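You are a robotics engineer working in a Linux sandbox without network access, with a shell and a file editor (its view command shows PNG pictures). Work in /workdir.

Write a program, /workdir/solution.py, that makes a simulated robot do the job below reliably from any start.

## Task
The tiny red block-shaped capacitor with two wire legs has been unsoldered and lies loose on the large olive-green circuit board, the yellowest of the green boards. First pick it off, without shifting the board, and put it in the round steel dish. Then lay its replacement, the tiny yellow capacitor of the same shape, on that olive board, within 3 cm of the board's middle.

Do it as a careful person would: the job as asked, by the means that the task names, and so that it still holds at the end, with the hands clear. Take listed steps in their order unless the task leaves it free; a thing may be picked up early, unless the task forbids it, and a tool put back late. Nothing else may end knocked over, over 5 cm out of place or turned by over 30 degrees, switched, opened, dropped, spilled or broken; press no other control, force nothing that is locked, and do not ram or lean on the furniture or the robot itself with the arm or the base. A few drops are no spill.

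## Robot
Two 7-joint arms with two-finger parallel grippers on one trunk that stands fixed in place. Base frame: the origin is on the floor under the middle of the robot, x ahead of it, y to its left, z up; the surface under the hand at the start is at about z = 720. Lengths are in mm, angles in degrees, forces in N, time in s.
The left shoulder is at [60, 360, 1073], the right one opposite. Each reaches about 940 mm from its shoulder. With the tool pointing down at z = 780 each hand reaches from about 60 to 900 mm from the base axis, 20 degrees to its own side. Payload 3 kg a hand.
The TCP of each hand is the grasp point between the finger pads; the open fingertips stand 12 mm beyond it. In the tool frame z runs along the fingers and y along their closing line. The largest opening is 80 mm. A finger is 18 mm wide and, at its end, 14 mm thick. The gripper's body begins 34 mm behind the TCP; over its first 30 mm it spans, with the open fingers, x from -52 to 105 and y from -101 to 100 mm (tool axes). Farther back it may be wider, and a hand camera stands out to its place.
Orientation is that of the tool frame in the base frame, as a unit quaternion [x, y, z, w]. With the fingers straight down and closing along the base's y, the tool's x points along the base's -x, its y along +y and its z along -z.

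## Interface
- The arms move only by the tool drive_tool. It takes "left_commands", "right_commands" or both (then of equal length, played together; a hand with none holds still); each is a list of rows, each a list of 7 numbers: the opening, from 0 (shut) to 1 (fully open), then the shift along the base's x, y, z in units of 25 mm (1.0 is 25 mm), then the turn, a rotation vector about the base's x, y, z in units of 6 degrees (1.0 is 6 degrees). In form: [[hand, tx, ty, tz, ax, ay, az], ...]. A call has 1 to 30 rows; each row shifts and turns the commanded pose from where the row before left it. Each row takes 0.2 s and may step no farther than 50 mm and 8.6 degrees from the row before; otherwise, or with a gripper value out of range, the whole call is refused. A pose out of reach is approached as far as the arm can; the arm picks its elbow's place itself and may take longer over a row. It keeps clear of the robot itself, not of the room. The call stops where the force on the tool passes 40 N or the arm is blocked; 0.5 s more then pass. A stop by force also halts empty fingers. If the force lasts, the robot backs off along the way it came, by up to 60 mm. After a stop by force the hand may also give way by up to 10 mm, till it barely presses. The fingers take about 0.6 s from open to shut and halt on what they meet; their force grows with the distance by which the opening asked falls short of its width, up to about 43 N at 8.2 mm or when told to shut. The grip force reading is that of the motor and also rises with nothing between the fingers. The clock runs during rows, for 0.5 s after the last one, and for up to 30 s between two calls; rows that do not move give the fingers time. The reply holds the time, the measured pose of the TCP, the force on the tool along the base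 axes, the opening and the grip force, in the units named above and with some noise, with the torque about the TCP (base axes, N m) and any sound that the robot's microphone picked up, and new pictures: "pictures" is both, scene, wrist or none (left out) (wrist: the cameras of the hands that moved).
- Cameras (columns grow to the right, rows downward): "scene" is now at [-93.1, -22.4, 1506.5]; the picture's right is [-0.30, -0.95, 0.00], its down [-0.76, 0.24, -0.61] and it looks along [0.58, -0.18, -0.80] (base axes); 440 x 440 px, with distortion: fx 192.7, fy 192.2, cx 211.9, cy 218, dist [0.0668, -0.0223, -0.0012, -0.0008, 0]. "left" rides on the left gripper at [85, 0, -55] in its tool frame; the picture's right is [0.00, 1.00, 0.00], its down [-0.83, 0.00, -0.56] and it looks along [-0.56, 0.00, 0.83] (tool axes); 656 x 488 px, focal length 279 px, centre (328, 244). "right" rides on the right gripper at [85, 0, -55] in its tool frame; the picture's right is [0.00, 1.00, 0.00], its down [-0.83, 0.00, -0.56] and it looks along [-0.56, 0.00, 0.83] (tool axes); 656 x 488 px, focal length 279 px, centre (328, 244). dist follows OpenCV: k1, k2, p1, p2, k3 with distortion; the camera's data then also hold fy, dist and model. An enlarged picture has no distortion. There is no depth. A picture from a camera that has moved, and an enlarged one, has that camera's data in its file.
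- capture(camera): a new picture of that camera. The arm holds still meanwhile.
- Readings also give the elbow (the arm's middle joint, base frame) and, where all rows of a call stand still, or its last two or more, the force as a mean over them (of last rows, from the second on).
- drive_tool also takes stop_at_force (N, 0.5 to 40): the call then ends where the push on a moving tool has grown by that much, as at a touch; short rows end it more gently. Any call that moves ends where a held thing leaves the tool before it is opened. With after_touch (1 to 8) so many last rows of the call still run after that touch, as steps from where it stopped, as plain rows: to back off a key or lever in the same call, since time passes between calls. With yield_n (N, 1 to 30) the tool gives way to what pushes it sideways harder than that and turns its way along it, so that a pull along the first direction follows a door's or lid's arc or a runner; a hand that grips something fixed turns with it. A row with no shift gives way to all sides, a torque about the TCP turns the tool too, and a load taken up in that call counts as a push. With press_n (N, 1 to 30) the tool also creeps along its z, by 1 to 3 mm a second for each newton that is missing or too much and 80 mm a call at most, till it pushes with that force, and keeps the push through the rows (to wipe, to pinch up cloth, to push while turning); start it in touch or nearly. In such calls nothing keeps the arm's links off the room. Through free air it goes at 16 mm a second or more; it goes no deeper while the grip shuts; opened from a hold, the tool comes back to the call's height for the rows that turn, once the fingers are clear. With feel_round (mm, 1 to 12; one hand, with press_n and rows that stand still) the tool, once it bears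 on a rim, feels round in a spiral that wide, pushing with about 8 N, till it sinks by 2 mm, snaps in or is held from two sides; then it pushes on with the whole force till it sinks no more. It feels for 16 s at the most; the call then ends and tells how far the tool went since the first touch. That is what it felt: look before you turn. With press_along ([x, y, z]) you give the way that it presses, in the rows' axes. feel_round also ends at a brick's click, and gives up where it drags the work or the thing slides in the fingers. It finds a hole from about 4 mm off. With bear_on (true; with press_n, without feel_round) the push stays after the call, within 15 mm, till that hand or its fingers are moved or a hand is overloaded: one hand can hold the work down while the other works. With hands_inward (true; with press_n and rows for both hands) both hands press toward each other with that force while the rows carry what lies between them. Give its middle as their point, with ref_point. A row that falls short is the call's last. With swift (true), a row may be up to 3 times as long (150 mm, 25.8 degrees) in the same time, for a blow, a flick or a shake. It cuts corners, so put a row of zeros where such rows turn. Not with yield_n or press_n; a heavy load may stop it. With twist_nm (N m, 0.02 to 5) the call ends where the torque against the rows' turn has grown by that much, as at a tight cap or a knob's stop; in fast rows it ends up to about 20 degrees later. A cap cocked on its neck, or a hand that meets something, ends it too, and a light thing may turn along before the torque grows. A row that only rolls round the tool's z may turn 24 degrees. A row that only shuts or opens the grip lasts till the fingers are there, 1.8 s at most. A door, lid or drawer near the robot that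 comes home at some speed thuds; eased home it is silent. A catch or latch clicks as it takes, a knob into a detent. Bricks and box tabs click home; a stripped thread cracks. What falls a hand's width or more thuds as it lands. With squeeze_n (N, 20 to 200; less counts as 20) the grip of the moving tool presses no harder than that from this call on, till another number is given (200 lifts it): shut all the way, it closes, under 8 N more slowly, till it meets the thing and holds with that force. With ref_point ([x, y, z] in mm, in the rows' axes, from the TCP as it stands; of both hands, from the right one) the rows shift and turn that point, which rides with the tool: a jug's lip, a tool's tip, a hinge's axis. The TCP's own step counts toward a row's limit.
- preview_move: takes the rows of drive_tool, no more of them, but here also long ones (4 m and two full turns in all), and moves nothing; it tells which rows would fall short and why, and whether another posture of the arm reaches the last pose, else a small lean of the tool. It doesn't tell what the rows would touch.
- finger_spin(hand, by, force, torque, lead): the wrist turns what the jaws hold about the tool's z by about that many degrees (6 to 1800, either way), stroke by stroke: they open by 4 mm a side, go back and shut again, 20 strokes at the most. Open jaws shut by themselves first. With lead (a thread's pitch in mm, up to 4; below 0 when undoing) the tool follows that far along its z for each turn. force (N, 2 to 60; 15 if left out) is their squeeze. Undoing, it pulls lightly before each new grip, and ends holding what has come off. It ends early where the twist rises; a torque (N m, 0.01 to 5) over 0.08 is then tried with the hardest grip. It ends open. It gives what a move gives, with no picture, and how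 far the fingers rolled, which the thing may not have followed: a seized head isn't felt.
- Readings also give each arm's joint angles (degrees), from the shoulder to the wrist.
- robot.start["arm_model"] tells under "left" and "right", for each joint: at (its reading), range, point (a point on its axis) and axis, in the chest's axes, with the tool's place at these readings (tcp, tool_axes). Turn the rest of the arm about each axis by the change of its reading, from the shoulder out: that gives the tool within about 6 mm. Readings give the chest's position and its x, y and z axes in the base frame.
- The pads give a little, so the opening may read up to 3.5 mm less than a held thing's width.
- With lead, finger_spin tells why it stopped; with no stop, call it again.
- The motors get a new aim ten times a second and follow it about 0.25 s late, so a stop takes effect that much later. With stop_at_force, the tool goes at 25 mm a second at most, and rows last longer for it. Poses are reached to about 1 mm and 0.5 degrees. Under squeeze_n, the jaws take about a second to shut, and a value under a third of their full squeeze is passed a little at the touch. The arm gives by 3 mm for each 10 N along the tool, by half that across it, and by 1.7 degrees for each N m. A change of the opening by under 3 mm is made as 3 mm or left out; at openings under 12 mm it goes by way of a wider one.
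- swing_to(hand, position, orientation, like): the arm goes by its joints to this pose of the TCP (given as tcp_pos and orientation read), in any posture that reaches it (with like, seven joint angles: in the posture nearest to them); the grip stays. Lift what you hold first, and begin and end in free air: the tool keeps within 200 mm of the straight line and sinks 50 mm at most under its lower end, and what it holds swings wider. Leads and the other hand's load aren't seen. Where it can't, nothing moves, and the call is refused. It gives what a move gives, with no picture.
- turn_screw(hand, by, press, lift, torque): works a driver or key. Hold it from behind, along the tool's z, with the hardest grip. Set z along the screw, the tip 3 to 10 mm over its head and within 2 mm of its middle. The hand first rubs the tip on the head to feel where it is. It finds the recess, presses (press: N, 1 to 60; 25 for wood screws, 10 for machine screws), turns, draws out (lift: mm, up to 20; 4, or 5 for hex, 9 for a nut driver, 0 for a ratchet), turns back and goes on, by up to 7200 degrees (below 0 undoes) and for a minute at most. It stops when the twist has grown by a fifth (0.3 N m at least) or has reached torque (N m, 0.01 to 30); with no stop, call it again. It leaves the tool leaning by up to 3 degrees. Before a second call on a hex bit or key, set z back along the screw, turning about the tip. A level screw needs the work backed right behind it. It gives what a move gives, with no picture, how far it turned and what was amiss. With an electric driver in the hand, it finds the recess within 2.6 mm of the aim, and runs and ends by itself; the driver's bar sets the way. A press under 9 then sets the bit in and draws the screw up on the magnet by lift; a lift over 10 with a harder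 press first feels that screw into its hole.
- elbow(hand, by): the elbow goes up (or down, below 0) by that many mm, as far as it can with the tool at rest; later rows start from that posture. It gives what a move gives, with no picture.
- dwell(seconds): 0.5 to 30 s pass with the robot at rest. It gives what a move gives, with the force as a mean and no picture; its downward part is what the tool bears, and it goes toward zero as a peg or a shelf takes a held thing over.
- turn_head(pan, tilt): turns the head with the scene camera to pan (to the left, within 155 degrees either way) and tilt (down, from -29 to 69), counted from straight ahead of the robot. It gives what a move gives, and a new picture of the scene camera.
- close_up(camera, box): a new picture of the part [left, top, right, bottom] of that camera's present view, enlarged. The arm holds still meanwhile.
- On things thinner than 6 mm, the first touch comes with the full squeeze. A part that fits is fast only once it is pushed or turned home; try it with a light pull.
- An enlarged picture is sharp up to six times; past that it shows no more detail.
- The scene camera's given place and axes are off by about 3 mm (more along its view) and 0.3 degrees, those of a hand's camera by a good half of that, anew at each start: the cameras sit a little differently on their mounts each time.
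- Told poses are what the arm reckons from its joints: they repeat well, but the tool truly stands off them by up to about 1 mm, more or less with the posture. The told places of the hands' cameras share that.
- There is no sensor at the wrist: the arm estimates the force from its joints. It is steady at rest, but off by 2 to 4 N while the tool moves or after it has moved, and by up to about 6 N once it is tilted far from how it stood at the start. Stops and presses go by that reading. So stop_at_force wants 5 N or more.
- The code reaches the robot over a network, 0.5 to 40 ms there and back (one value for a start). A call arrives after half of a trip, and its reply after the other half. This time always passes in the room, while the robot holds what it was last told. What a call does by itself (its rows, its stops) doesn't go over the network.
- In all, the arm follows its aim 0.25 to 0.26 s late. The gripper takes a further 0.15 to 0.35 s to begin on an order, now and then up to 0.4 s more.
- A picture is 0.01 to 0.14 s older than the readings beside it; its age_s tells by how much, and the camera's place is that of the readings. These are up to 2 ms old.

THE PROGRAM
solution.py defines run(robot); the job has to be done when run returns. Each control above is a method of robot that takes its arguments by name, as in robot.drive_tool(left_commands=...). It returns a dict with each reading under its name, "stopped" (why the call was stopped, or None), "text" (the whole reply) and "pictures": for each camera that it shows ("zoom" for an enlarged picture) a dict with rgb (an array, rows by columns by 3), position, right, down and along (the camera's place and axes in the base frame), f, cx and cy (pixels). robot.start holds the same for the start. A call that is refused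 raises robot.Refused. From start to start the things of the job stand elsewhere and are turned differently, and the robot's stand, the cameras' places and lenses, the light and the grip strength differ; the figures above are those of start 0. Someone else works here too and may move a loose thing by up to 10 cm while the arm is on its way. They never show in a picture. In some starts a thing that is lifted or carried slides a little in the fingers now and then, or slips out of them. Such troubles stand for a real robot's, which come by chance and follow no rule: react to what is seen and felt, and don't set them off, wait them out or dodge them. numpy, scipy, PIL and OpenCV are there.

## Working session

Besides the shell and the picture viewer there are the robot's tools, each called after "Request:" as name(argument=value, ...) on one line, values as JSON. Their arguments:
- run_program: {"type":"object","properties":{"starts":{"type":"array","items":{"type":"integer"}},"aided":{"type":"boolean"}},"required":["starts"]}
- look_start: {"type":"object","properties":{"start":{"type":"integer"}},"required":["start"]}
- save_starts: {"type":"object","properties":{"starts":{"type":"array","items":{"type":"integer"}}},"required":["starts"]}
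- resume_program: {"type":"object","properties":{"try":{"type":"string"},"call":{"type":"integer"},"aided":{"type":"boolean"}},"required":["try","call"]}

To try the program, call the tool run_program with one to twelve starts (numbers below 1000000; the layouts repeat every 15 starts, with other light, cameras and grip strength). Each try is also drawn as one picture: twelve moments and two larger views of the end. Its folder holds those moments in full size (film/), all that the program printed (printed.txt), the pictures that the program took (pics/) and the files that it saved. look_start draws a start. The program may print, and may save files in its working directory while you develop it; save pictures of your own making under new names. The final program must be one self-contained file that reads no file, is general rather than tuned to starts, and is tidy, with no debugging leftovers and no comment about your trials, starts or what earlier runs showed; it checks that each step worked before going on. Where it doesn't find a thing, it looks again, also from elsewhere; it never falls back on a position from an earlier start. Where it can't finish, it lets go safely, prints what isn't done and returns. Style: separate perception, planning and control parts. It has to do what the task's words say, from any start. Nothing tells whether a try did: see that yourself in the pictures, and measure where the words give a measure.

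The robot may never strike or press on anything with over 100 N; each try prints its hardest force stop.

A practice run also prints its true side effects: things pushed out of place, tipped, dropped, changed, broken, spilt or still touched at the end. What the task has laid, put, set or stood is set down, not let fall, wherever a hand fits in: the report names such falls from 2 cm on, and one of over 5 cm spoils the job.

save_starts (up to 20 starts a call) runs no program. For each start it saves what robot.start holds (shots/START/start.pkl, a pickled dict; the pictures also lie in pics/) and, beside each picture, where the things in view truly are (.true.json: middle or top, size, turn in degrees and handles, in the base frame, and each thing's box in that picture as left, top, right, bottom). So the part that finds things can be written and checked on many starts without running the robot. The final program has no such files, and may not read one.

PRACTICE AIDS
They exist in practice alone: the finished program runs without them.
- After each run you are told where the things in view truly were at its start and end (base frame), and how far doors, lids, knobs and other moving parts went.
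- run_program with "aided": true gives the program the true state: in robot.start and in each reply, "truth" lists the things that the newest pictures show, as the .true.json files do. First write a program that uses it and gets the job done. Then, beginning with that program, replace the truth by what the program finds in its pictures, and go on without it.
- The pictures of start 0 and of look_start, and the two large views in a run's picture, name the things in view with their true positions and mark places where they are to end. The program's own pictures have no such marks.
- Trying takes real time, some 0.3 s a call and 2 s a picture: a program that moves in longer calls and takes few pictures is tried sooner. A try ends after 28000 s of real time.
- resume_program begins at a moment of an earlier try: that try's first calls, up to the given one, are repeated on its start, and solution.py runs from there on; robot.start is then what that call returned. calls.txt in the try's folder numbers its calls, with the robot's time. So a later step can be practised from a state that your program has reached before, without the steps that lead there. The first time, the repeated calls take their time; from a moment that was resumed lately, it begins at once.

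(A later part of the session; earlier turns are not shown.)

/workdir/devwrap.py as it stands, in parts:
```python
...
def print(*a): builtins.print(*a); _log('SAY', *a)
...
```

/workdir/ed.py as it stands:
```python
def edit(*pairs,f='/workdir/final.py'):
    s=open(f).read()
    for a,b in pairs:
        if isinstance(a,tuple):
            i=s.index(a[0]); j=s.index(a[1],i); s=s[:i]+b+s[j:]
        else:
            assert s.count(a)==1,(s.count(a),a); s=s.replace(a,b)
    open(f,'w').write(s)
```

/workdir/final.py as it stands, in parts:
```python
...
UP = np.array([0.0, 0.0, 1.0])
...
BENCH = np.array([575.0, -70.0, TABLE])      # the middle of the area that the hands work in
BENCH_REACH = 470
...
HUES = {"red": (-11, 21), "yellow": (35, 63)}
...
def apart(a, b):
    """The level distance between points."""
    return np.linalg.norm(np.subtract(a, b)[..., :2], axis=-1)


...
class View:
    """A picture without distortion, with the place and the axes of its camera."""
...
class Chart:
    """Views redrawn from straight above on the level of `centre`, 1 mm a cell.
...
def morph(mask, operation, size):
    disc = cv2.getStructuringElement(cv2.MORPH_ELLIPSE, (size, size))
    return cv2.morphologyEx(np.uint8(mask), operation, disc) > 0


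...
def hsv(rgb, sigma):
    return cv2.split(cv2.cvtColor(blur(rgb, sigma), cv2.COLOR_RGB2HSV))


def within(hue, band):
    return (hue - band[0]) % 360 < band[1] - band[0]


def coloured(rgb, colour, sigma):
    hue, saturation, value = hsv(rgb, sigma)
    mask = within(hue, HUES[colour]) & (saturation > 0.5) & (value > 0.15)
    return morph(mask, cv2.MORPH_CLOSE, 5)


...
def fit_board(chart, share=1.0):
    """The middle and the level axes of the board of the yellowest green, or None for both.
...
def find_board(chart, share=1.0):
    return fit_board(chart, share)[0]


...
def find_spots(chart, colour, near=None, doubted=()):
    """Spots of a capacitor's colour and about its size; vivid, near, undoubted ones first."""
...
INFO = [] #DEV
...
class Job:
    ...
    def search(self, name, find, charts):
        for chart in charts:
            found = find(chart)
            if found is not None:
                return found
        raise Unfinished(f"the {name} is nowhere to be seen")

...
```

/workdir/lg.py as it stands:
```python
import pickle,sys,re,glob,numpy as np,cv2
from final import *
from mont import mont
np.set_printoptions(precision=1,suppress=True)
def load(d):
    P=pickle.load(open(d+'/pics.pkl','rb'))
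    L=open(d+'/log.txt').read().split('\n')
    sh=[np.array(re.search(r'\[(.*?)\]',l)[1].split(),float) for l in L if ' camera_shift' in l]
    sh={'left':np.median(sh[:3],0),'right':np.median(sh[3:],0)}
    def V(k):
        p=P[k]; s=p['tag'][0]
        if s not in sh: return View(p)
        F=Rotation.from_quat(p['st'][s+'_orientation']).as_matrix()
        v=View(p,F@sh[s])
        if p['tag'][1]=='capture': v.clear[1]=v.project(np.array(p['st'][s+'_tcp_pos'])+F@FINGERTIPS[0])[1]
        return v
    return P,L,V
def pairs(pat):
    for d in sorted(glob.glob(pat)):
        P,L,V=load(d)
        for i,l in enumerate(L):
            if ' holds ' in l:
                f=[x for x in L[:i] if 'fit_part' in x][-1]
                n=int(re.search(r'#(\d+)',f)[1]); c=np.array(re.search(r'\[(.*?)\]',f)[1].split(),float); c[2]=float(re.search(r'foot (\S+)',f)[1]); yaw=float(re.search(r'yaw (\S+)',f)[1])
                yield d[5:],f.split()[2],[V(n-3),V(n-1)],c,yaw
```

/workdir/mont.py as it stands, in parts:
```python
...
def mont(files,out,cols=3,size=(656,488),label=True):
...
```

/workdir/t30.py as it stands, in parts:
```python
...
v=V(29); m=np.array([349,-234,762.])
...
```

Request:
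run_program(starts=[1503,2704,3905,4106,5307,6508,7709,8910,9111,10314])

```text
start 1503: the program ran to its end; ended at 139 s after 108 calls; force stops 0; side effects: none; picture: runs/020_start1503/film.png
truly, at the start (base frame, mm): red film capacitor middle [763.0, -5.0, 759.0], turned -90.0 degrees; steel parts dish middle [421.0, -152.0, 741.0], turned -103.0 degrees; olive power supply board middle [803.0, -9.0, 738.0], turned -101.0 degrees; cut-off white plug middle [606.0, -255.0, 727.0], turned -118.0 degrees; black iron plug middle [684.0, -386.0, 743.0], turned -90.0 degrees; small clear cup middle [738.0, -257.0, 730.0], turned -48.0 degrees; slate capacitor middle [704.0, -97.0, 744.0], turned 132.0 degrees; black remote control middle [578.0, -375.0, 729.0], turned -8.0 degrees; red strip switch middle [677.0, -428.0, 751.0], turned to -12.0 degrees (shut -12.0, open 12.0); amplifier board middle [811.0, -374.0, 767.0], turned -99.0 degrees; long screwdriver middle [851.0, 74.0, 730.0], turned -35.0 degrees; fat black capacitor middle [773.0, -123.0, 747.0], turned 87.0 degrees; red speaker wire middle [774.0, -303.0, 723.0]; long brown button board middle [774.0, -311.0, 726.0], turned -87.0 degrees; black cable offcut middle [799.0, -265.0, 728.0]; bent shield plate middle [809.0, -281.0, 731.0], turned -90.0 degrees
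truly, at the end (base frame, mm): red film capacitor middle [397.0, -160.0, 738.0], turned 21.0 degrees; steel parts dish middle [421.0, -152.0, 741.0], turned -103.0 degrees; new yellow film capacitor middle [809.0, -3.0, 759.0], turned -141.0 degrees; olive power supply board middle [803.0, -9.0, 738.0], turned -101.0 degrees; small flux brush middle [556.0, -731.0, 724.0], turned -88.0 degrees; flux tin lid middle [610.0, -730.0, 739.0], turned -90.0 degrees; black remote control middle [578.0, -375.0, 729.0], turned -8.0 degrees; tin of flux paste middle [610.0, -730.0, 730.0], turned -90.0 degrees; red strip switch middle [677.0, -428.0, 751.0], turned to -12.0 degrees (shut -12.0, open 12.0); black iron plug middle [684.0, -386.0, 743.0], turned -90.0 degrees
truly, parts that move: red strip switch turns from -12 (shut) to 12 (open) degrees: -12 at the start, -12 to -12 on the way, -12 at the end
Done: the red capacitor lies in the dish, the yellow one on the board's middle.

start 2704: the program ran to its end; ended at 128 s after 108 calls; force stops 0; side effects: none; picture: runs/020_start2704/film.png
truly, at the start (base frame, mm): red film capacitor middle [713.0, 45.0, 759.0], turned -90.0 degrees; steel parts dish middle [349.0, -349.0, 741.0], turned 118.0 degrees; new yellow film capacitor middle [549.0, 221.0, 724.0], turned 94.0 degrees; olive power supply board middle [753.0, 41.0, 738.0], turned -101.0 degrees; long screwdriver middle [801.0, 124.0, 730.0], turned -35.0 degrees; small grey capacitor middle [725.0, 85.0, 759.0], turned -121.0 degrees; jack lead's cut tail middle [575.0, 68.0, 721.0]; cut jack lead middle [587.0, 48.0, 722.0], turned -90.0 degrees; cream wire offcut middle [558.0, 35.0, 733.0]; red handle housing middle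 [518.0, 47.0, 730.0], turned -89.0 degrees; tiny blue sensor board middle [585.0, 24.0, 724.0], turned -40.0 degrees; blue disc capacitor middle [815.0, 69.0, 758.0], turned 74.0 degrees; black iron plug middle [634.0, -336.0, 743.0], turned -90.0 degrees; round mini speaker middle [839.0, 129.0, 740.0], turned -90.0 degrees; cut-off white plug middle [556.0, -205.0, 727.0], turned -118.0 degrees; slate capacitor middle [654.0, -47.0, 744.0], turned 132.0 degrees
truly, at the end (base frame, mm): red film capacitor middle [361.0, -332.0, 738.0], turned -128.0 degrees; steel parts dish middle [349.0, -349.0, 741.0], turned 118.0 degrees; new yellow film capacitor middle [756.0, 39.0, 759.0], turned 156.0 degrees; olive power supply board middle [753.0, 41.0, 738.0], turned -101.0 degrees; small flux brush middle [506.0, -681.0, 724.0], turned -88.0 degrees; flux tin lid middle [560.0, -680.0, 739.0], turned -90.0 degrees; tin of flux paste middle [560.0, -680.0, 730.0], turned -90.0 degrees; blackened glass fuse middle [335.0, -345.0, 737.0], turned 148.0 degrees; red strip switch middle [627.0, -378.0, 751.0], turned to -12.0 degrees (shut -12.0, open 12.0); black remote control middle [528.0, -325.0, 729.0], turned -8.0 degrees; block battery middle [600.0, -790.0, 744.0], turned -80.0 degrees; black iron plug middle [634.0, -336.0, 743.0], turned -90.0 degrees; blue solder sucker middle [525.0, -834.0, 730.0], turned -90.0 degrees; soldering iron rest middle [730.0, -600.0, 753.0], turned -90.0 degrees; reel of solder wire middle [686.0, -738.0, 737.0], turned -90.0 degrees; solder sucker release button middle [525.0, -892.0, 743.0], slid to -0.0 (shut 0.0, open 3.0)
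truly, parts that move: red strip switch turns from -12 (shut) to 12 (open) degrees: -12 at the start, -12 to -12 on the way, -12 at the end; solder sucker release button slides from 0 (shut) to 3 (open) mm: -0 at the start, -0 to -0 on the way, -0 at the end
Done: the red capacitor lies in the dish, the yellow one on the board's middle.

start 3905: the program ran to its end; ended at 138 s after 108 calls; force stops 0; side effects: none; picture: runs/020_start3905/film.png
truly, at the start (base frame, mm): red film capacitor middle [763.0, -5.0, 759.0], turned -90.0 degrees; steel parts dish middle [386.0, -320.0, 741.0], turned -174.0 degrees; new yellow film capacitor middle [582.0, 104.0, 724.0], turned 68.0 degrees; olive power supply board middle [803.0, -9.0, 738.0], turned -101.0 degrees; long screwdriver middle [851.0, 74.0, 730.0], turned -35.0 degrees; black remote control middle [578.0, -375.0, 729.0], turned -8.0 degrees; cut-off white plug middle [606.0, -255.0, 727.0], turned -118.0 degrees; blackened glass fuse middle [377.0, -331.0, 737.0], turned -144.0 degrees; black iron plug middle [684.0, -386.0, 743.0], turned -90.0 degrees; small grey capacitor middle [775.0, 35.0, 759.0], turned -121.0 degrees; jack lead's cut tail middle [625.0, 18.0, 721.0]; red strip switch middle [677.0, -428.0, 751.0], turned to -12.0 degrees (shut -12.0, open 12.0); red handle housing middle [568.0, -3.0, 730.0], turned -89.0 degrees; cream wire offcut middle [608.0, -15.0, 733.0]; cut jack lead middle [637.0, -2.0, 722.0], turned -90.0 degrees; tiny blue sensor board middle [635.0, -26.0, 724.0], turned -40.0 degrees
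truly, at the end (base frame, mm): red film capacitor middle [381.0, -299.0, 738.0], turned -80.0 degrees; steel parts dish middle [386.0, -320.0, 741.0], turned -174.0 degrees; new yellow film capacitor middle [800.0, -11.0, 759.0], turned 31.0 degrees; olive power supply board middle [803.0, -9.0, 738.0], turned -101.0 degrees; blackened glass fuse middle [377.0, -331.0, 737.0], turned -144.0 degrees; small flux brush middle [556.0, -731.0, 724.0], turned -88.0 degrees; flux tin lid middle [610.0, -730.0, 739.0], turned -90.0 degrees; black remote control middle [578.0, -375.0, 729.0], turned -8.0 degrees; tin of flux paste middle [610.0, -730.0, 730.0], turned -90.0 degrees; red strip switch middle [677.0, -428.0, 751.0], turned to -12.0 degrees (shut -12.0, open 12.0); black iron plug middle [684.0, -386.0, 743.0], turned -90.0 degrees
truly, parts that move: red strip switch turns from -12 (shut) to 12 (open) degrees: -12 at the start, -12 to -12 on the way, -12 at the end
Done: the red capacitor lies in the dish, the yellow one on the board's middle.

start 4106: the program ran to its end; ended at 146 s after 123 calls; force stops 0; side effects: none; picture: runs/020_start4106/film.png
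truly, at the start (base frame, mm): red film capacitor middle [713.0, -5.0, 759.0], turned -90.0 degrees; steel parts dish middle [303.0, -205.0, 741.0], turned -39.0 degrees; new yellow film capacitor middle [232.0, -5.0, 724.0], turned -32.0 degrees; olive power supply board middle [753.0, -9.0, 738.0], turned -101.0 degrees; cut-off white plug middle [556.0, -255.0, 727.0], turned -118.0 degrees; black remote control middle [528.0, -375.0, 729.0], turned -8.0 degrees; black iron plug middle [634.0, -385.0, 743.0], turned -90.0 degrees; red strip switch middle [627.0, -427.0, 751.0], turned to -12.0 degrees (shut -12.0, open 12.0); long screwdriver middle [801.0, 75.0, 730.0], turned -35.0 degrees; small clear cup middle [688.0, -257.0, 730.0], turned -48.0 degrees; small grey capacitor middle [725.0, 35.0, 759.0], turned -121.0 degrees; slate capacitor middle [654.0, -97.0, 744.0], turned 132.0 degrees; red speaker wire middle [724.0, -303.0, 723.0]; long brown button board middle [724.0, -311.0, 726.0], turned -87.0 degrees; cream wire offcut middle [558.0, -15.0, 733.0]; amplifier board middle [761.0, -374.0, 767.0], turned -99.0 degrees
truly, at the end (base frame, mm): red film capacitor middle [287.0, -185.0, 738.0], turned -51.0 degrees; steel parts dish middle [303.0, -205.0, 741.0], turned -39.0 degrees; new yellow film capacitor middle [756.0, -4.0, 759.0], turned -153.0 degrees; olive power supply board middle [753.0, -9.0, 738.0], turned -101.0 degrees; small flux brush middle [506.0, -730.0, 724.0], turned -88.0 degrees; flux tin lid middle [560.0, -730.0, 739.0], turned -90.0 degrees; black remote control middle [528.0, -375.0, 729.0], turned -8.0 degrees; red strip switch middle [627.0, -427.0, 751.0], turned to -12.0 degrees (shut -12.0, open 12.0);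 tin of flux paste middle [560.0, -730.0, 730.0], turned -90.0 degrees; black iron plug middle [634.0, -385.0, 743.0], turned -90.0 degrees; block battery middle [600.0, -840.0, 744.0], turned -80.0 degrees; soldering iron rest middle [730.0, -650.0, 753.0], turned -90.0 degrees; cut-off white plug middle [556.0, -255.0, 727.0], turned -118.0 degrees
truly, parts that move: red strip switch turns from -12 (shut) to 12 (open) degrees: -12 at the start, -12 to -12 on the way, -12 at the end
Done: the red capacitor lies in the dish, the yellow one on the board's middle.

start 5307: the program ran to its end; ended at 169 s after 135 calls; force stops 0; side effects: none; picture: runs/020_start5307/film.png
truly, at the start (base frame, mm): red film capacitor middle [813.0, 95.0, 759.0], turned -90.0 degrees; steel parts dish middle [432.0, -197.0, 741.0], turned -76.0 degrees; new yellow film capacitor middle [623.0, 246.0, 724.0], turned -148.0 degrees; olive power supply board middle [853.0, 91.0, 738.0], turned -101.0 degrees; cut-off white plug middle [656.0, -155.0, 727.0], turned -118.0 degrees; black remote control middle [628.0, -275.0, 729.0], turned -8.0 degrees; black iron plug middle [734.0, -286.0, 743.0], turned -90.0 degrees; red strip switch middle [727.0, -328.0, 751.0], turned to -12.0 degrees (shut -12.0, open 12.0); red handle housing middle [618.0, 97.0, 730.0], turned -89.0 degrees; small clear cup middle [788.0, -157.0, 730.0], turned -48.0 degrees; slate capacitor middle [754.0, 3.0, 744.0], turned 132.0 degrees; cream wire offcut middle [658.0, 85.0, 733.0]; amplifier board middle [861.0, -274.0, 767.0], turned -99.0 degrees; long brown button board middle [824.0, -211.0, 726.0], turned -87.0 degrees; cut jack lead middle [687.0, 98.0, 722.0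], turned -90.0 degrees; fat black capacitor middle [823.0, -23.0, 747.0], turned 87.0 degrees
truly, at the end (base frame, mm): red film capacitor middle [409.0, -193.0, 738.0], turned -11.0 degrees; steel parts dish middle [432.0, -197.0, 741.0], turned -76.0 degrees; new yellow film capacitor middle [847.0, 92.0, 759.0], turned -19.0 degrees; olive power supply board middle [853.0, 91.0, 738.0], turned -101.0 degrees; small flux brush middle [606.0, -631.0, 724.0], turned -88.0 degrees; flux tin lid middle [660.0, -630.0, 739.0], turned -90.0 degrees; tin of flux paste middle [660.0, -630.0, 730.0], turned -90.0 degrees; blue solder sucker middle [625.0, -784.0, 730.0], turned -90.0 degrees; block battery middle [700.0, -740.0, 744.0], turned -80.0 degrees
truly, parts that move: red strip switch turns from -12 (shut) to 12 (open) degrees: -12 at the start, -12 to -12 on the way, -12 at the end; solder sucker release button slides from 0 (shut) to 3 (open) mm: -0 at the start, -0 to -0 on the way, -0 at the end
Done: the red capacitor lies in the dish, the yellow one on the board's middle.

start 6508: the program ran to its end; ended at 156 s after 115 calls; force stops 0; side effects: none; picture: runs/020_start6508/film.png
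truly, at the start (base frame, mm): red film capacitor middle [763.0, 45.0, 759.0], turned -90.0 degrees; steel parts dish middle [358.0, -65.0, 741.0], turned 122.0 degrees; olive power supply board middle [803.0, 41.0, 738.0], turned -101.0 degrees; cut-off white plug middle [606.0, -205.0, 727.0], turned -118.0 degrees; slate capacitor middle [704.0, -47.0, 744.0], turned 132.0 degrees; red handle housing middle [568.0, 47.0, 730.0], turned -89.0 degrees; small clear cup middle [738.0, -207.0, 730.0], turned -48.0 degrees; cream wire offcut middle [608.0, 35.0, 733.0]; fat black capacitor middle [773.0, -73.0, 747.0], turned 87.0 degrees; black remote control middle [578.0, -325.0, 729.0], turned -8.0 degrees; black iron plug middle [684.0, -336.0, 743.0], turned -90.0 degrees; tiny blue sensor board middle [635.0, 24.0, 724.0], turned -40.0 degrees; long screwdriver middle [851.0, 124.0, 730.0], turned -35.0 degrees; cut jack lead middle [637.0, 48.0, 722.0], turned -90.0 degrees; red strip switch middle [677.0, -378.0, 751.0], turned to -12.0 degrees (shut -12.0, open 12.0); small black capacitor middle [810.0, -19.0, 759.0], turned 134.0 degrees
truly, at the end (base frame, mm): red film capacitor middle [372.0, -57.0, 738.0], turned 21.0 degrees; steel parts dish middle [358.0, -65.0, 741.0], turned 122.0 degrees; new yellow film capacitor middle [796.0, 38.0, 759.0], turned 12.0 degrees; olive power supply board middle [803.0, 41.0, 738.0], turned -101.0 degrees; small flux brush middle [556.0, -681.0, 724.0], turned -88.0 degrees; flux tin lid middle [610.0, -680.0, 739.0], turned -90.0 degrees; tin of flux paste middle [610.0, -680.0, 730.0], turned -90.0 degrees; black remote control middle [578.0, -325.0, 729.0], turned -8.0 degrees; red strip switch middle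 [677.0, -378.0, 751.0], turned to -12.0 degrees (shut -12.0, open 12.0); block battery middle [650.0, -790.0, 744.0], turned -80.0 degrees; blue solder sucker middle [575.0, -834.0, 730.0], turned -90.0 degrees; black iron plug middle [684.0, -336.0, 743.0], turned -90.0 degrees
truly, parts that move: red strip switch turns from -12 (shut) to 12 (open) degrees: -12 at the start, -12 to -12 on the way, -12 at the end
Done: the red capacitor lies in the dish, the yellow one on the board's middle.

start 7709: the program ran to its end; ended at 143 s after 110 calls; force stops 0; side effects: none; picture: runs/020_start7709/film.png
truly, at the start (base frame, mm): red film capacitor middle [713.0, 45.0, 759.0], turned -90.0 degrees; steel parts dish middle [302.0, -37.0, 741.0], turned -17.0 degrees; olive power supply board middle [753.0, 41.0, 738.0], turned -101.0 degrees; slate capacitor middle [654.0, -47.0, 744.0], turned 132.0 degrees; fat black capacitor middle [723.0, -73.0, 747.0], turned 87.0 degrees; small clear cup middle [688.0, -207.0, 730.0], turned -48.0 degrees; cut-off white plug middle [556.0, -205.0, 727.0], turned -118.0 degrees; long screwdriver middle [801.0, 124.0, 730.0], turned -35.0 degrees; red handle housing middle [518.0, 47.0, 730.0], turned -89.0 degrees; jack lead's cut tail middle [575.0, 68.0, 721.0]; cream wire offcut middle [558.0, 35.0, 733.0]; small black capacitor middle [760.0, -19.0, 759.0], turned 134.0 degrees; slim navy capacitor middle [778.0, -88.0, 744.0], turned -23.0 degrees; black iron plug middle [634.0, -336.0, 743.0], turned -90.0 degrees; black cable offcut middle [749.0, -215.0, 728.0]; big navy capacitor middle [791.0, -103.0, 746.0], turned -28.0 degrees
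truly, at the end (base frame, mm): steel parts dish middle [302.0, -37.0, 741.0], turned -17.0 degrees; new yellow film capacitor middle [755.0, 39.0, 759.0], turned 154.0 degrees; olive power supply board middle [753.0, 41.0, 738.0], turned -101.0 degrees; small flux brush middle [506.0, -681.0, 724.0], turned -88.0 degrees; flux tin lid middle [560.0, -680.0, 739.0], turned -90.0 degrees; tin of flux paste middle [560.0, -680.0, 730.0], turned -90.0 degrees; red strip switch middle [627.0, -378.0, 751.0], turned to -12.0 degrees (shut -12.0, open 12.0); black remote control middle [528.0, -325.0, 729.0], turned -8.0 degrees; block battery middle [600.0, -790.0, 744.0], turned -80.0 degrees; black iron plug middle [634.0, -336.0, 743.0], turned -90.0 degrees; blue solder sucker middle [525.0, -834.0, 730.0], turned -90.0 degrees; soldering iron rest middle [730.0, -600.0, 753.0], turned -90.0 degrees; reel of solder wire middle [686.0, -738.0, 737.0], turned -90.0 degrees; solder sucker release button middle [525.0, -892.0, 743.0], slid to -0.0 (shut 0.0, open 3.0)
truly, parts that move: red strip switch turns from -12 (shut) to 12 (open) degrees: -12 at the start, -12 to -12 on the way, -12 at the end; solder sucker release button slides from 0 (shut) to 3 (open) mm: -0 at the start, -0 to -0 on the way, -0 at the end
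Done: the red capacitor lies in the dish, the yellow one on the board's middle.

start 8910: the program ran to its end; ended at 145 s after 109 calls; force stops 0; side effects: none; picture: runs/020_start8910/film.png
truly, at the start (base frame, mm): red film capacitor middle [763.0, 45.0, 759.0], turned -90.0 degrees; steel parts dish middle [336.0, -308.0, 741.0], turned -85.0 degrees; olive power supply board middle [803.0, 41.0, 738.0], turned -101.0 degrees; black iron plug middle [684.0, -336.0, 743.0], turned -90.0 degrees; black remote control middle [578.0, -325.0, 729.0], turned -8.0 degrees; red strip switch middle [677.0, -378.0, 751.0], turned to -12.0 degrees (shut -12.0, open 12.0); cut-off white plug middle [606.0, -205.0, 727.0], turned -118.0 degrees; amplifier board middle [811.0, -324.0, 767.0], turned -99.0 degrees; small clear cup middle [738.0, -207.0, 730.0], turned -48.0 degrees; long brown button board middle [774.0, -261.0, 726.0], turned -87.0 degrees; red speaker wire middle [774.0, -253.0, 723.0]; black cable offcut middle [799.0, -215.0, 728.0]; bent shield plate middle [809.0, -231.0, 731.0], turned -90.0 degrees; grey media player middle [823.0, -405.0, 740.0], turned -105.0 degrees; cream wire offcut middle [608.0, 35.0, 733.0]; red handle housing middle [568.0, 47.0, 730.0], turned -89.0 degrees
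truly, at the end (base frame, mm): red film capacitor middle [326.0, -325.0, 738.0], turned -145.0 degrees; steel parts dish middle [336.0, -308.0, 741.0], turned -85.0 degrees; new yellow film capacitor middle [801.0, 43.0, 759.0], turned -10.0 degrees; olive power supply board middle [803.0, 41.0, 738.0], turned -101.0 degrees; small flux brush middle [556.0, -681.0, 724.0], turned -88.0 degrees; flux tin lid middle [610.0, -680.0, 739.0], turned -90.0 degrees; tin of flux paste middle [610.0, -680.0, 730.0], turned -90.0 degrees; blackened glass fuse middle [347.0, -317.0, 737.0], turned -55.0 degrees; black remote control middle [578.0, -325.0, 729.0], turned -8.0 degrees; red strip switch middle [677.0, -378.0, 751.0], turned to -12.0 degrees (shut -12.0, open 12.0); block battery middle [650.0, -790.0, 744.0], turned -80.0 degrees; blue solder sucker middle [575.0, -834.0, 730.0], turned -90.0 degrees; black iron plug middle [684.0, -336.0, 743.0], turned -90.0 degrees
truly, parts that move: red strip switch turns from -12 (shut) to 12 (open) degrees: -12 at the start, -12 to -12 on the way, -12 at the end
Done: the red capacitor lies in the dish, the yellow one on the board's middle.

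start 9111: the program ran to its end; ended at 134 s after 109 calls; force stops 0; side effects: none; picture: runs/020_start9111/film.png
truly, at the start (base frame, mm): red film capacitor middle [813.0, -5.0, 759.0], turned -90.0 degrees; steel parts dish middle [425.0, -387.0, 741.0], turned 43.0 degrees; new yellow film capacitor middle [481.0, 135.0, 724.0], turned 179.0 degrees; olive power supply board middle [853.0, -9.0, 738.0], turned -101.0 degrees; cut-off white plug middle [656.0, -255.0, 727.0], turned -118.0 degrees; black remote control middle [628.0, -375.0, 729.0], turned -8.0 degrees; black iron plug middle [734.0, -385.0, 743.0], turned -90.0 degrees; red handle housing middle [618.0, -3.0, 730.0], turned -89.0 degrees; red strip switch middle [727.0, -427.0, 751.0], turned to -12.0 degrees (shut -12.0, open 12.0); cream wire offcut middle [658.0, -15.0, 733.0]; jack lead's cut tail middle [675.0, 19.0, 721.0]; cut jack lead middle [687.0, -2.0, 722.0], turned -90.0 degrees; small clear cup middle [788.0, -257.0, 730.0], turned -48.0 degrees; tiny blue sensor board middle [685.0, -26.0, 724.0], turned -40.0 degrees; long screwdriver middle [901.0, 75.0, 730.0], turned -35.0 degrees; slate capacitor middle [754.0, -97.0, 744.0], turned 132.0 degrees
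truly, at the end (base frame, mm): red film capacitor middle [446.0, -400.0, 738.0], turned 73.0 degrees; steel parts dish middle [425.0, -387.0, 741.0], turned 43.0 degrees; new yellow film capacitor middle [850.0, -7.0, 759.0], turned 1.0 degrees; olive power supply board middle [853.0, -9.0, 738.0], turned -101.0 degrees; blackened glass fuse middle [426.0, -373.0, 737.0], turned 73.0 degrees; small flux brush middle [606.0, -730.0, 724.0], turned -88.0 degrees; black remote control middle [628.0, -375.0, 729.0], turned -8.0 degrees; flux tin lid middle [660.0, -730.0, 739.0], turned -90.0 degrees; tin of flux paste middle [660.0, -730.0, 730.0], turned -90.0 degrees; red strip switch middle [727.0, -427.0, 751.0], turned to -12.0 degrees (shut -12.0, open 12.0); black iron plug middle [734.0, -385.0, 743.0], turned -90.0 degrees
truly, parts that move: red strip switch turns from -12 (shut) to 12 (open) degrees: -12 at the start, -12 to -12 on the way, -12 at the end
Done: the red capacitor lies in the dish, the yellow one on the board's middle.

start 10314: the program ran to its end; ended at 148 s after 113 calls; force stops 0; side effects: none; picture: runs/020_start10314/film.png
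truly, at the start (base frame, mm): red film capacitor middle [813.0, -5.0, 759.0], turned -90.0 degrees; steel parts dish middle [409.0, -305.0, 741.0], turned -103.0 degrees; new yellow film capacitor middle [466.0, 10.0, 724.0], turned -174.0 degrees; olive power supply board middle [853.0, -9.0, 738.0], turned -101.0 degrees; long screwdriver middle [901.0, 74.0, 730.0], turned -35.0 degrees; jack lead's cut tail middle [675.0, 18.0, 721.0]; red handle housing middle [618.0, -3.0, 730.0], turned -89.0 degrees; cream wire offcut middle [658.0, -15.0, 733.0]; small grey capacitor middle [825.0, 35.0, 759.0], turned -121.0 degrees; cut jack lead middle [687.0, -2.0, 722.0], turned -90.0 degrees; tiny blue sensor board middle [685.0, -26.0, 724.0], turned -40.0 degrees; blackened glass fuse middle [417.0, -317.0, 737.0], turned -73.0 degrees; black remote control middle [628.0, -375.0, 729.0], turned -8.0 degrees; slate capacitor middle [754.0, -97.0, 744.0], turned 132.0 degrees; cut-off white plug middle [656.0, -255.0, 727.0], turned -118.0 degrees; blue disc capacitor middle [915.0, 19.0, 758.0], turned 74.0 degrees
truly, at the end (base frame, mm): red film capacitor middle [391.0, -309.0, 738.0], turned 88.0 degrees; steel parts dish middle [409.0, -305.0, 741.0], turned -103.0 degrees; new yellow film capacitor middle [844.0, -7.0, 759.0], turned -36.0 degrees; olive power supply board middle [853.0, -9.0, 738.0], turned -101.0 degrees; blackened glass fuse middle [417.0, -317.0, 737.0], turned -73.0 degrees; small flux brush middle [606.0, -731.0, 724.0], turned -88.0 degrees; black remote control middle [628.0, -375.0, 729.0], turned -8.0 degrees; flux tin lid middle [660.0, -730.0, 739.0], turned -90.0 degrees; tin of flux paste middle [660.0, -730.0, 730.0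], turned -90.0 degrees; red strip switch middle [727.0, -428.0, 751.0], turned to -12.0 degrees (shut -12.0, open 12.0); black iron plug middle [734.0, -386.0, 743.0], turned -90.0 degrees
truly, parts that move: red strip switch turns from -12 (shut) to 12 (open) degrees: -12 at the start, -12 to -12 on the way, -12 at the end
Done: the red capacitor lies in the dish, the yellow one on the board's middle.
```

```bash
cd /workdir && for s in 7709 4106 5307; do echo $s; ls runs/020_start$s/pics | grep -v json | sed 's/.png//; s/.jpg//' | tr '\n' ' '; echo; done; cat mont.py
```

```text
7709
000_left 000_right 000_scene 003_left 005_left 008_left 013_right 016_right 018_right 022_scene 023_zoom 024_zoom 025_zoom 026_zoom 029_left 031_left 033_left 036_left 037_zoom 039_left 040_zoom 044_left 045_zoom 047_left 048_zoom 057_left 058_zoom 068_left 070_left 071_zoom 073_left 074_zoom 078_scene 079_zoom 080_zoom 081_zoom 082_zoom 085_left 086_zoom 088_left 089_zoom 093_left 094_zoom 096_left 097_zoom 106_left 107_zoom 119_left 121_left 122_zoom 125_left 126_zoom 
4106
000_left 000_right 000_scene 003_left 005_left 008_left 013_right 016_right 018_right 021_scene 022_zoom 023_zoom 024_zoom 025_zoom 028_left 030_left 032_left 035_left 036_zoom 038_left 039_zoom 043_left 044_zoom 046_left 047_zoom 056_left 057_zoom 067_left 069_left 070_zoom 072_left 073_zoom 077_scene 078_zoom 079_zoom 080_zoom 081_zoom 083_right 084_zoom 087_right 088_zoom 090_right 091_zoom 094_right 095_zoom 099_right 100_zoom 102_right 103_zoom 112_right 113_zoom 122_right 124_right 128_scene 129_zoom 130_zoom 131_zoom 132_zoom 134_right 135_zoom 138_right 139_zoom 
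5307
000_left 000_right 000_scene 003_left 005_left 008_left 013_right 016_right 018_right 022_scene 023_zoom 024_zoom 025_zoom 026_zoom 029_right 031_right 034_scene 035_zoom 036_zoom 037_zoom 038_zoom 040_right 043_right 045_right 048_right 053_left 056_left 058_left 060_left 063_left 064_zoom 066_left 067_zoom 071_left 072_zoom 074_left 075_zoom 084_left 087_left 088_zoom 098_left 101_left 102_zoom 104_left 105_zoom 109_scene 110_zoom 111_zoom 112_zoom 113_zoom 115_left 116_zoom 119_left 120_zoom 123_left 124_zoom 127_left 128_zoom 138_left 139_zoom 148_left 150_left 151_zoom 153_left 154_zoom 
import cv2,numpy as np,sys
def mont(files,out,cols=3,size=(656,488),label=True):
    ims=[]
    for f in files:
        i=cv2.imread(f) if isinstance(f,str) else f
        s=min(size[0]/i.shape[1],size[1]/i.shape[0])
        i=cv2.resize(i,(int(i.shape[1]*s),int(i.shape[0]*s)),interpolation=cv2.INTER_AREA)
        c=np.zeros((size[1],size[0],3),np.uint8); c[:i.shape[0],:i.shape[1]]=i
        if label and isinstance(f,str): cv2.putText(c,'/'.join(f.split('/')[-3::2]),(3,12),0,0.4,(0,255,255),1)
        ims.append(c)
    while len(ims)%cols: ims.append(np.zeros_like(ims[0]))
    cv2.imwrite(out,np.vstack([np.hstack(ims[i:i+cols]) for i in range(0,len(ims),cols)]))
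if __name__=='__main__':
    w=int(sys.argv[3])
    mont(sys.argv[4:],sys.argv[1],int(sys.argv[2]),(w,w*488//656))
```

```bash
cd /workdir && A=runs/020_start7709/pics; B=runs/020_start4106/pics; C=runs/020_start5307/pics; python mont.py my/a.png 4 440 $A/070_left.png $A/122_zoom.png $B/122_right.png $B/134_right.png $C/029_right.png $C/031_right.png $C/056_left.png $C/058_left.png $C/045_right.png $C/048_right.png $C/084_left.png $C/087_left.png
```

```text
(no output)
```

View /workdir/my/a.png

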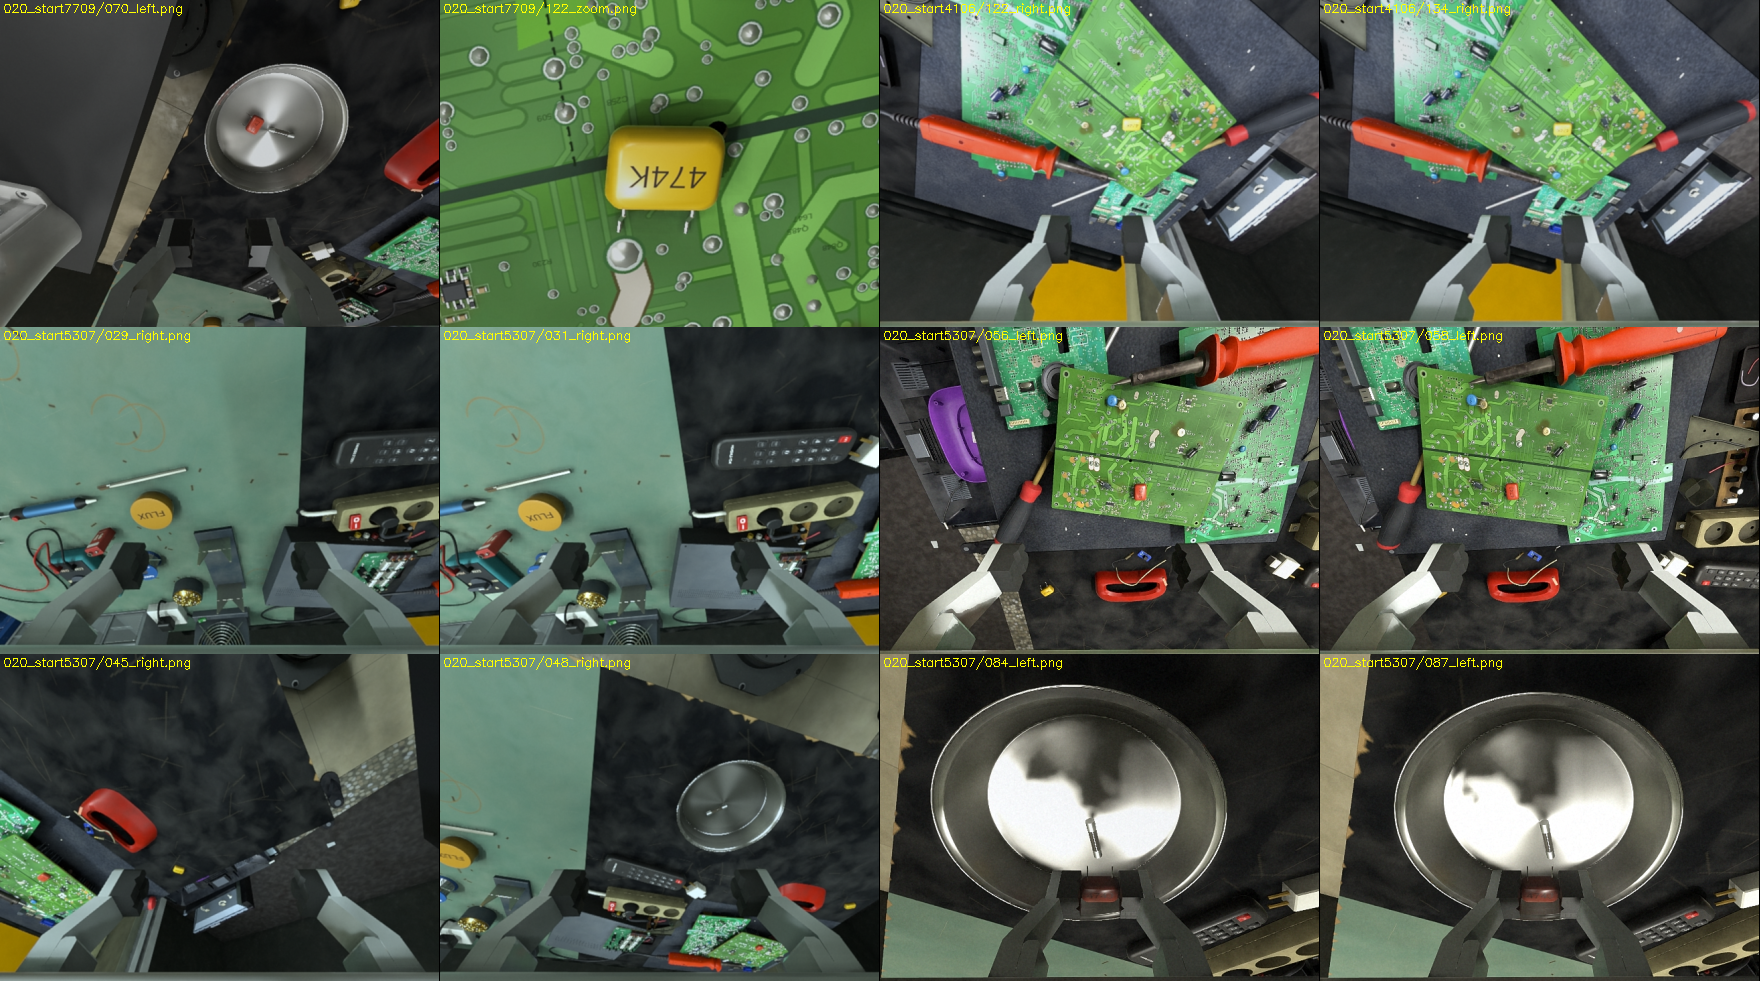

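```bash
cd /workdir && cat runs/020_start4106/pics/122_right.json | tr -d ' \n' | cut -c1-400; echo; cat > t33.py <<'E'
from lg import *
import json
def PV(f):
    j=json.load(open(f+'.json')); j['rgb']=cv2.imread(f+'.png')[...,::-1]; return View(j)
if __name__=='__main__':
    B='runs/020_start4106/pics/'; C='runs/020_start5307/pics/'
    ims=[]
    for n in ('122_right','134_right'):
        c=Chart([PV(B+n)],np.array([752,-6,760.]),30); h,s,v=hsv(c.rgb,.5)
        print(n,find_spots(c,'yellow')); print(h[30,16:45:2].round()); print((100*s[30,16:45:2]).round()); print((100*v[30,16:45:2]).round())
    ims+=[np.uint8(c.rgb[...,::-1]*255),cv2.imread(B+'135_zoom.png'),cv2.imread(B+'139_zoom.png')]
    c=Chart([PV(C+'%03d_zoom'%k) for k in range(23,27)],BENCH+20*UP,BENCH_REACH); h,s,v=hsv(cv2.medianBlur(np.uint8(255*c.rgb),7)/255,.5)
    for name,p in (('board',[853,91]),('mat',[450,-480]),('tv',[877,-40])):
        m=apart(c.points,p+[0])<(45 if name!='board' else 70); print(name,np.percentile(h[m],[5,50,95]),np.percentile(100*s[m],[5,50,95]),np.percentile(100*v[m],[5,50,95]))
    print(fit_board(c)[0]); ims.append(np.uint8(c.rgb[...,::-1]*255))
    mont(ims,'my/a.png',4,(400,400))
E
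python t33.py
```

```text
{"position":[693.6,-81.9,964.7],"right":[-0.453,0.8915,0.0024],"down":[0.737,0.3729,0.5637],"along":[0.5016,0.2571,-0.826],"f":278.6,"cx":328.0,"cy":244.0,"age_s":0.024}

122_right []
[104. 100.  58.  55.  63.  62.  59.  58.  58.  60.  63.  80.  99. 103.
 103.]
[50. 35. 57. 44. 24. 32. 44. 50. 52. 49. 52. 56. 49. 45. 42.]
[62. 64. 65. 90. 93. 92. 90. 91. 89. 92. 88. 69. 76. 81. 83.]
134_right []
[104.  97.  59.  56.  63.  62.  58.  58.  58.  60.  63.  79.  98. 102.
 103.]
[51. 41. 59. 46. 26. 34. 44. 50. 53. 50. 53. 58. 51. 46. 43.]
[61. 62. 64. 87. 90. 89. 87. 88. 86. 88. 85. 66. 71. 76. 80.]
board [41.4 93.9 97.5] [31.7 50.5 63.4] [ 6.4 50.9 64.2]
mat [ 94.7  99.5 104.9] [19.4 20.1 20.8] [51.4 52.6 54.5]
tv [ 95.4 124.  134.9] [18.7 39.8 55.5] [28.2 51.8 60.1]
[ 582. -466.  740.]
```

View /workdir/my/a.png

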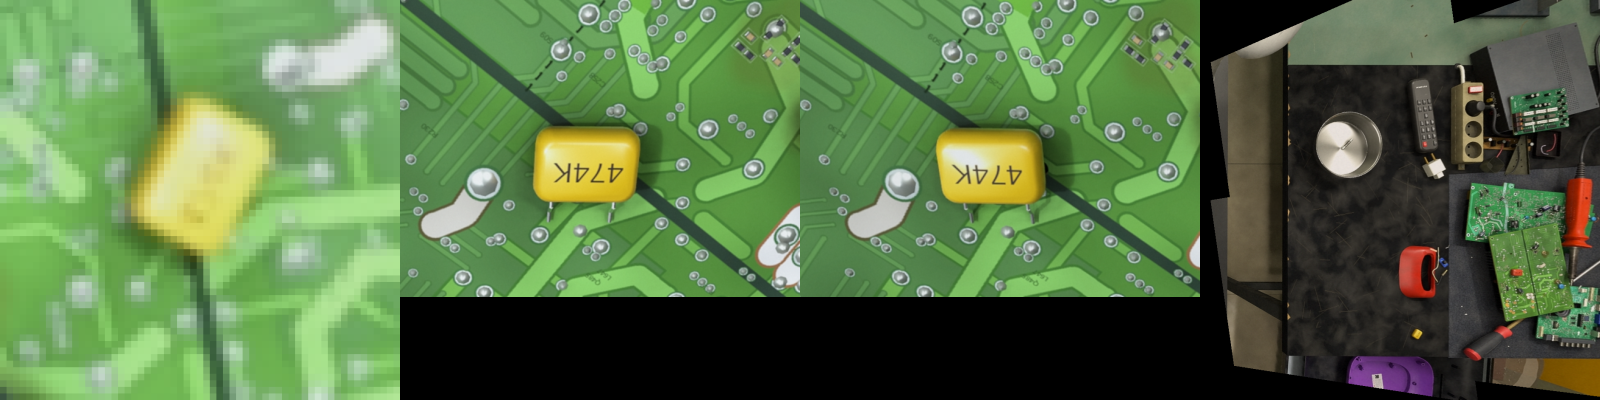

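```bash
cd /workdir && cp solution.py sol_020.py && cp final.py final_v4.py && python - <<'E'
from ed import edit
edit(
('''    votes = np.float32(np.select([~chart.seen, olive, glare], [0, 1, 0], -1))
''','''    richness = (saturation / 0.4).clip(0.5, 1)
    votes = np.float32(np.select([~chart.seen, olive, glare], [0, richness, 0], -1))
'''),
('''    best, cell, axes = max(fits, key=lambda fit: fit[0])
''','''    best, cell, axes = max(fits, key=lambda fit: fit[0])
    INFO[:] = best, 0 #DEV
'''),
('''    mask = morph(coloured(chart.rgb, colour, 0.5), cv2.MORPH_OPEN, 3)
''','''    hue, saturation, value = hsv(chart.rgb, 0.5)
    washed_out = within(hue, np.add(HUES[colour], (-5, 5))) & (saturation > 0.35) & (value > 0.8)
    mask = morph(coloured(chart.rgb, colour, 0.5) | washed_out, cv2.MORPH_OPEN, 3)
'''))
E
sed 's/^    best, cell, axes = max(fits.*/&\n    INFO[:] = best, 0/' final_v4.py > old.py
cat > t34.py <<'E'
from t33 import *
import old, final, os
from multiprocessing import Pool
cv2.setNumThreads(1)
def one(d):
    z=sorted(glob.glob(d+'/pics/*_zoom.png'))[:4]
    if len(z)<4: return
    c=Chart([PV(f[:-4]) for f in z],BENCH+20*UP,BENCH_REACH)
    a=old.find_board(c); sa=old.INFO[0]; b=find_board(c); sb=INFO[0]
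    h,s,v=hsv(cv2.medianBlur(np.uint8(255*c.rgb),7)/255,.5); m=apart(c.points,[480,-525,0])<12
    out=[d[5:],round(sa,2),round(sb,2),None if a is None or b is None else round(apart(a,b)),'mat %.0f %.2f'%(np.median(h[m]),np.median(s[m]))]
    hs=[]
    if os.path.exists(d+'/pics.pkl'):
        P,L,V=load(d)
        for i,l in enumerate(L):
            if re.search(' fi(t|nd)_board \[',l) and '740. ]' not in l:
                n=int(re.search(r'#(\d+)',l)[1]); m=np.array(re.search(r'\[(.*?)\]',l)[1].split(),float)
                vs,sh=([V(n-1),V(n)],1) if 'find_surface' in L[i-1] else ([V(n)],.45) if 'glide' in L[i-1] else ([V(n-3),V(n-1)],.85)
                c=Chart(vs,m,200); a=old.find_board(c,sh); sa=old.INFO[0]; b=find_board(c,sh); sb=INFO[0]
                hs.append((sh,sa/.6/sh,sb/.6/sh,99 if a is None or b is None else apart(a,b),d[5:]))
    return out,hs
R=[r for r in Pool(6).map(one,sorted(glob.glob('runs/00[6-9]_start*')+glob.glob('runs/01[09]_start*')+glob.glob('runs/020_start*'))) if r]
print(len(R))
for o,_ in sorted(R,key=lambda r:r[0][2])[:6]: print(o)
print([o for o,_ in R if o[3] is None or o[3]>6])
print(sorted(o[4] for o,_ in R if float(o[4].split()[1])<132))
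H=[h for _,hs in R for h in hs]
for sh in (1,.45,.85):
    x=sorted([h for h in H if h[0]==sh],key=lambda h:h[2]); print(sh,len(x),[(round(h[1],2),round(h[2],2),h[4]) for h in x[:3]],max(h[3] for h in x))
E
python t34.py 2>&1 | grep -v Warn | cut -c1-400
```

```text
  if re.search(' fi(t|nd)_board \[',l) and '740. ]' not in l:
  return _methods._mean(a, axis=axis, dtype=dtype,
  ret = ret.dtype.type(ret / rcount)
  return _methods._mean(a, axis=axis, dtype=dtype,
  ret = ret.dtype.type(ret / rcount)
  return _methods._mean(a, axis=axis, dtype=dtype,
  ret = ret.dtype.type(ret / rcount)
  return _methods._mean(a, axis=axis, dtype=dtype,
  ret = ret.dtype.type(ret / rcount)
64
['006_start10', 0.58, 0.53, None, 'mat 115 0.14']
['006_start11', 0.61, 0.54, None, 'mat 126 0.16']
['006_start14', 0.65, 0.61, 0, 'mat 104 0.17']
['006_start9', 0.82, 0.73, 3, 'mat 128 0.15']
['006_start13', 0.85, 0.82, 2, 'mat 118 0.13']
['006_start15', 0.89, 0.84, 7, 'mat 113 0.16']
[['006_start10', 0.58, 0.53, None, 'mat 115 0.14'], ['006_start11', 0.61, 0.54, None, 'mat 126 0.16'], ['006_start15', 0.89, 0.84, 7, 'mat 113 0.16'], ['020_start5307', 0.94, 0.93, 643, 'mat 101 0.20']]
['mat 100 0.17', 'mat 101 0.20', 'mat 102 0.17', 'mat 102 0.19', 'mat 103 0.14', 'mat 103 0.16', 'mat 104 0.17', 'mat 105 0.18', 'mat 107 0.13', 'mat 107 0.16', 'mat 107 0.17', 'mat 107 0.18', 'mat 108 0.14', 'mat 113 0.16', 'mat 114 0.14', 'mat 114 0.16', 'mat 114 0.17', 'mat 115 0.14', 'mat 115 0.14', 'mat 115 0.15', 'mat 116 0.13', 'mat 117 0.14', 'mat 117 0.15', 'mat 118 0.13', 'mat 120 0.12',
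1 42 [(1.53, 1.33, '019_start59'), (1.46, 1.37, '010_start51'), (1.55, 1.41, '008_start22')] 1.017898738904986
0.45 39 [(1.54, 1.43, '008_start22'), (1.59, 1.49, '010_start51'), (1.62, 1.54, '008_start21')] 1.017898738904986
0.85 41 [(1.65, 1.46, '008_start22'), (1.81, 1.59, '019_start59'), (1.85, 1.62, '008_start0')] 1.0000000000000007
```

```bash
cd /workdir && cat > t35.py <<'E'
from t33 import *
import old, os, copy
from multiprocessing import Pool
cv2.setNumThreads(1)
def wash(v,g,cast):
    w=copy.copy(v); lin=v.rgb**2.2*g*np.float32(cast); w.rgb=np.float32(np.clip(lin,0,1)**(1/2.2)); return w
VAR=[(1,(1,1,1)),(1.6,(.9,1,1.15)),(1.6,(1.15,1,.85)),(.6,(.9,1,1.15))]
def one(d):
    P,L,V=load(d); out=[]
    for i,l in enumerate(L):
        if ' fit_part' in l and 'None' not in l and any(' find_spots' in x for x in L[i-3:i]):
            n=int(re.search(r'#(\d+)',l)[1]); c=np.array(re.search(r'\[(.*?)\]',l)[1].split(),float); col=l.split()[2]
            for k in (n-3,n-1):
                row=[]
                for g,cast in VAR:
                    ch=Chart([wash(V(k),g,cast)],c,200)
                    for f in (old.find_spots,find_spots):
                        s=f(ch,col,c+[10,10,0]); row+=[bool(s) and apart(s[0],c)<8,len(s)]
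                out.append((d[5:],k,col,row))
    return out
R=sum(Pool(6).map(one,sorted(glob.glob('runs/00[7-9]_start*')+glob.glob('runs/01[09]_start*'))),[])
for col in HUES:
    A=np.array([r[3] for r in R if r[2]==col]); print(col,len(A),A.sum(0).reshape(-1,4).tolist())
print([r[:3] for r in R if not r[3][2]])
B='runs/020_start4106/pics/'
print([find_spots(Chart([PV(B+n)],np.array([752,-6,760.]),250),'yellow',np.array([752,-6,760.])) for n in ('122_right','124_right')])
E
python t35.py | cut -c1-400
```

```text
red 186 [[179, 403, 183, 399], [152, 353, 184, 404], [177, 397, 185, 411], [168, 385, 168, 385]]
yellow 168 [[168, 246, 168, 268], [167, 187, 168, 241], [168, 279, 168, 377], [167, 190, 167, 190]]
[('008_start0', 27, 'red'), ('008_start22', 25, 'red'), ('010_start35', 27, 'red')]
[[array([751.4,  -9.3, 760. ])], [array([752. ,  -9.1, 760. ])]]
```

```bash
cd /workdir && cat > t36.py <<'E'
from t33 import *
ims=[]
for d in ('runs/006_start10','runs/006_start11','runs/006_start14','runs/006_start9'):
    z=sorted(glob.glob(d+'/pics/*_zoom.png'))[:4]; print([f[-12:-9] for f in z])
    c=Chart([PV(f[:-4]) for f in z],BENCH+20*UP,BENCH_REACH); ims.append(np.uint8(c.rgb[...,::-1]*255))
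for d,k in (('008_start0', 27), ('008_start22', 25), ('010_start35', 27)):
    P,L,V=load('runs/'+d)
    l=[l for l in L if ' fit_part' in l and re.search(r'#(%d|%d) '%(k+1,k+3),l)][0]; c=np.array(re.search(r'\[(.*?)\]',l)[1].split(),float)
    ch=Chart([V(k)],c,60); h,s,v=hsv(ch.rgb,.5); print(l[-12:],find_spots(ch,'red',c),c); print(h[60,50:71:3].round(),(100*s[60,50:71:3]).round(),(100*v[60,50:71:3]).round()); ims.append(np.uint8(ch.rgb[...,::-1]*255))
mont(ims,'my/a.png',7,(250,250))
E
python t36.py
```

```text
['001', '002', '007', '008']
['001', '002', '007', '008']
['001', '002', '007', '008']
['001', '002', '007', '008']
] [#28 0.2s] [] [ 341.  -283.4  738.7]
[  3.   3.   1.   3.   4.   6. 352.] [14. 21.  7. 10. 16.  3.  2.] [ 98. 100. 100. 100.  98. 100. 100.]
] [#28 0.3s] [] [ 379.3 -237.3  738.4]
[5. 5. 6. 3. 3. 4. 2.] [50. 49. 54. 41. 34. 39. 36.] [51. 75. 75. 75. 81. 77. 81.]
6 [#28 0.3s] [] [ 381.5 -299.5  738.8]
[  3.   6.   5.   3. 359. 346. 358.] [33. 50. 40. 37. 28. 12. 23.] [69. 79. 81. 77. 79. 95. 92.]
```

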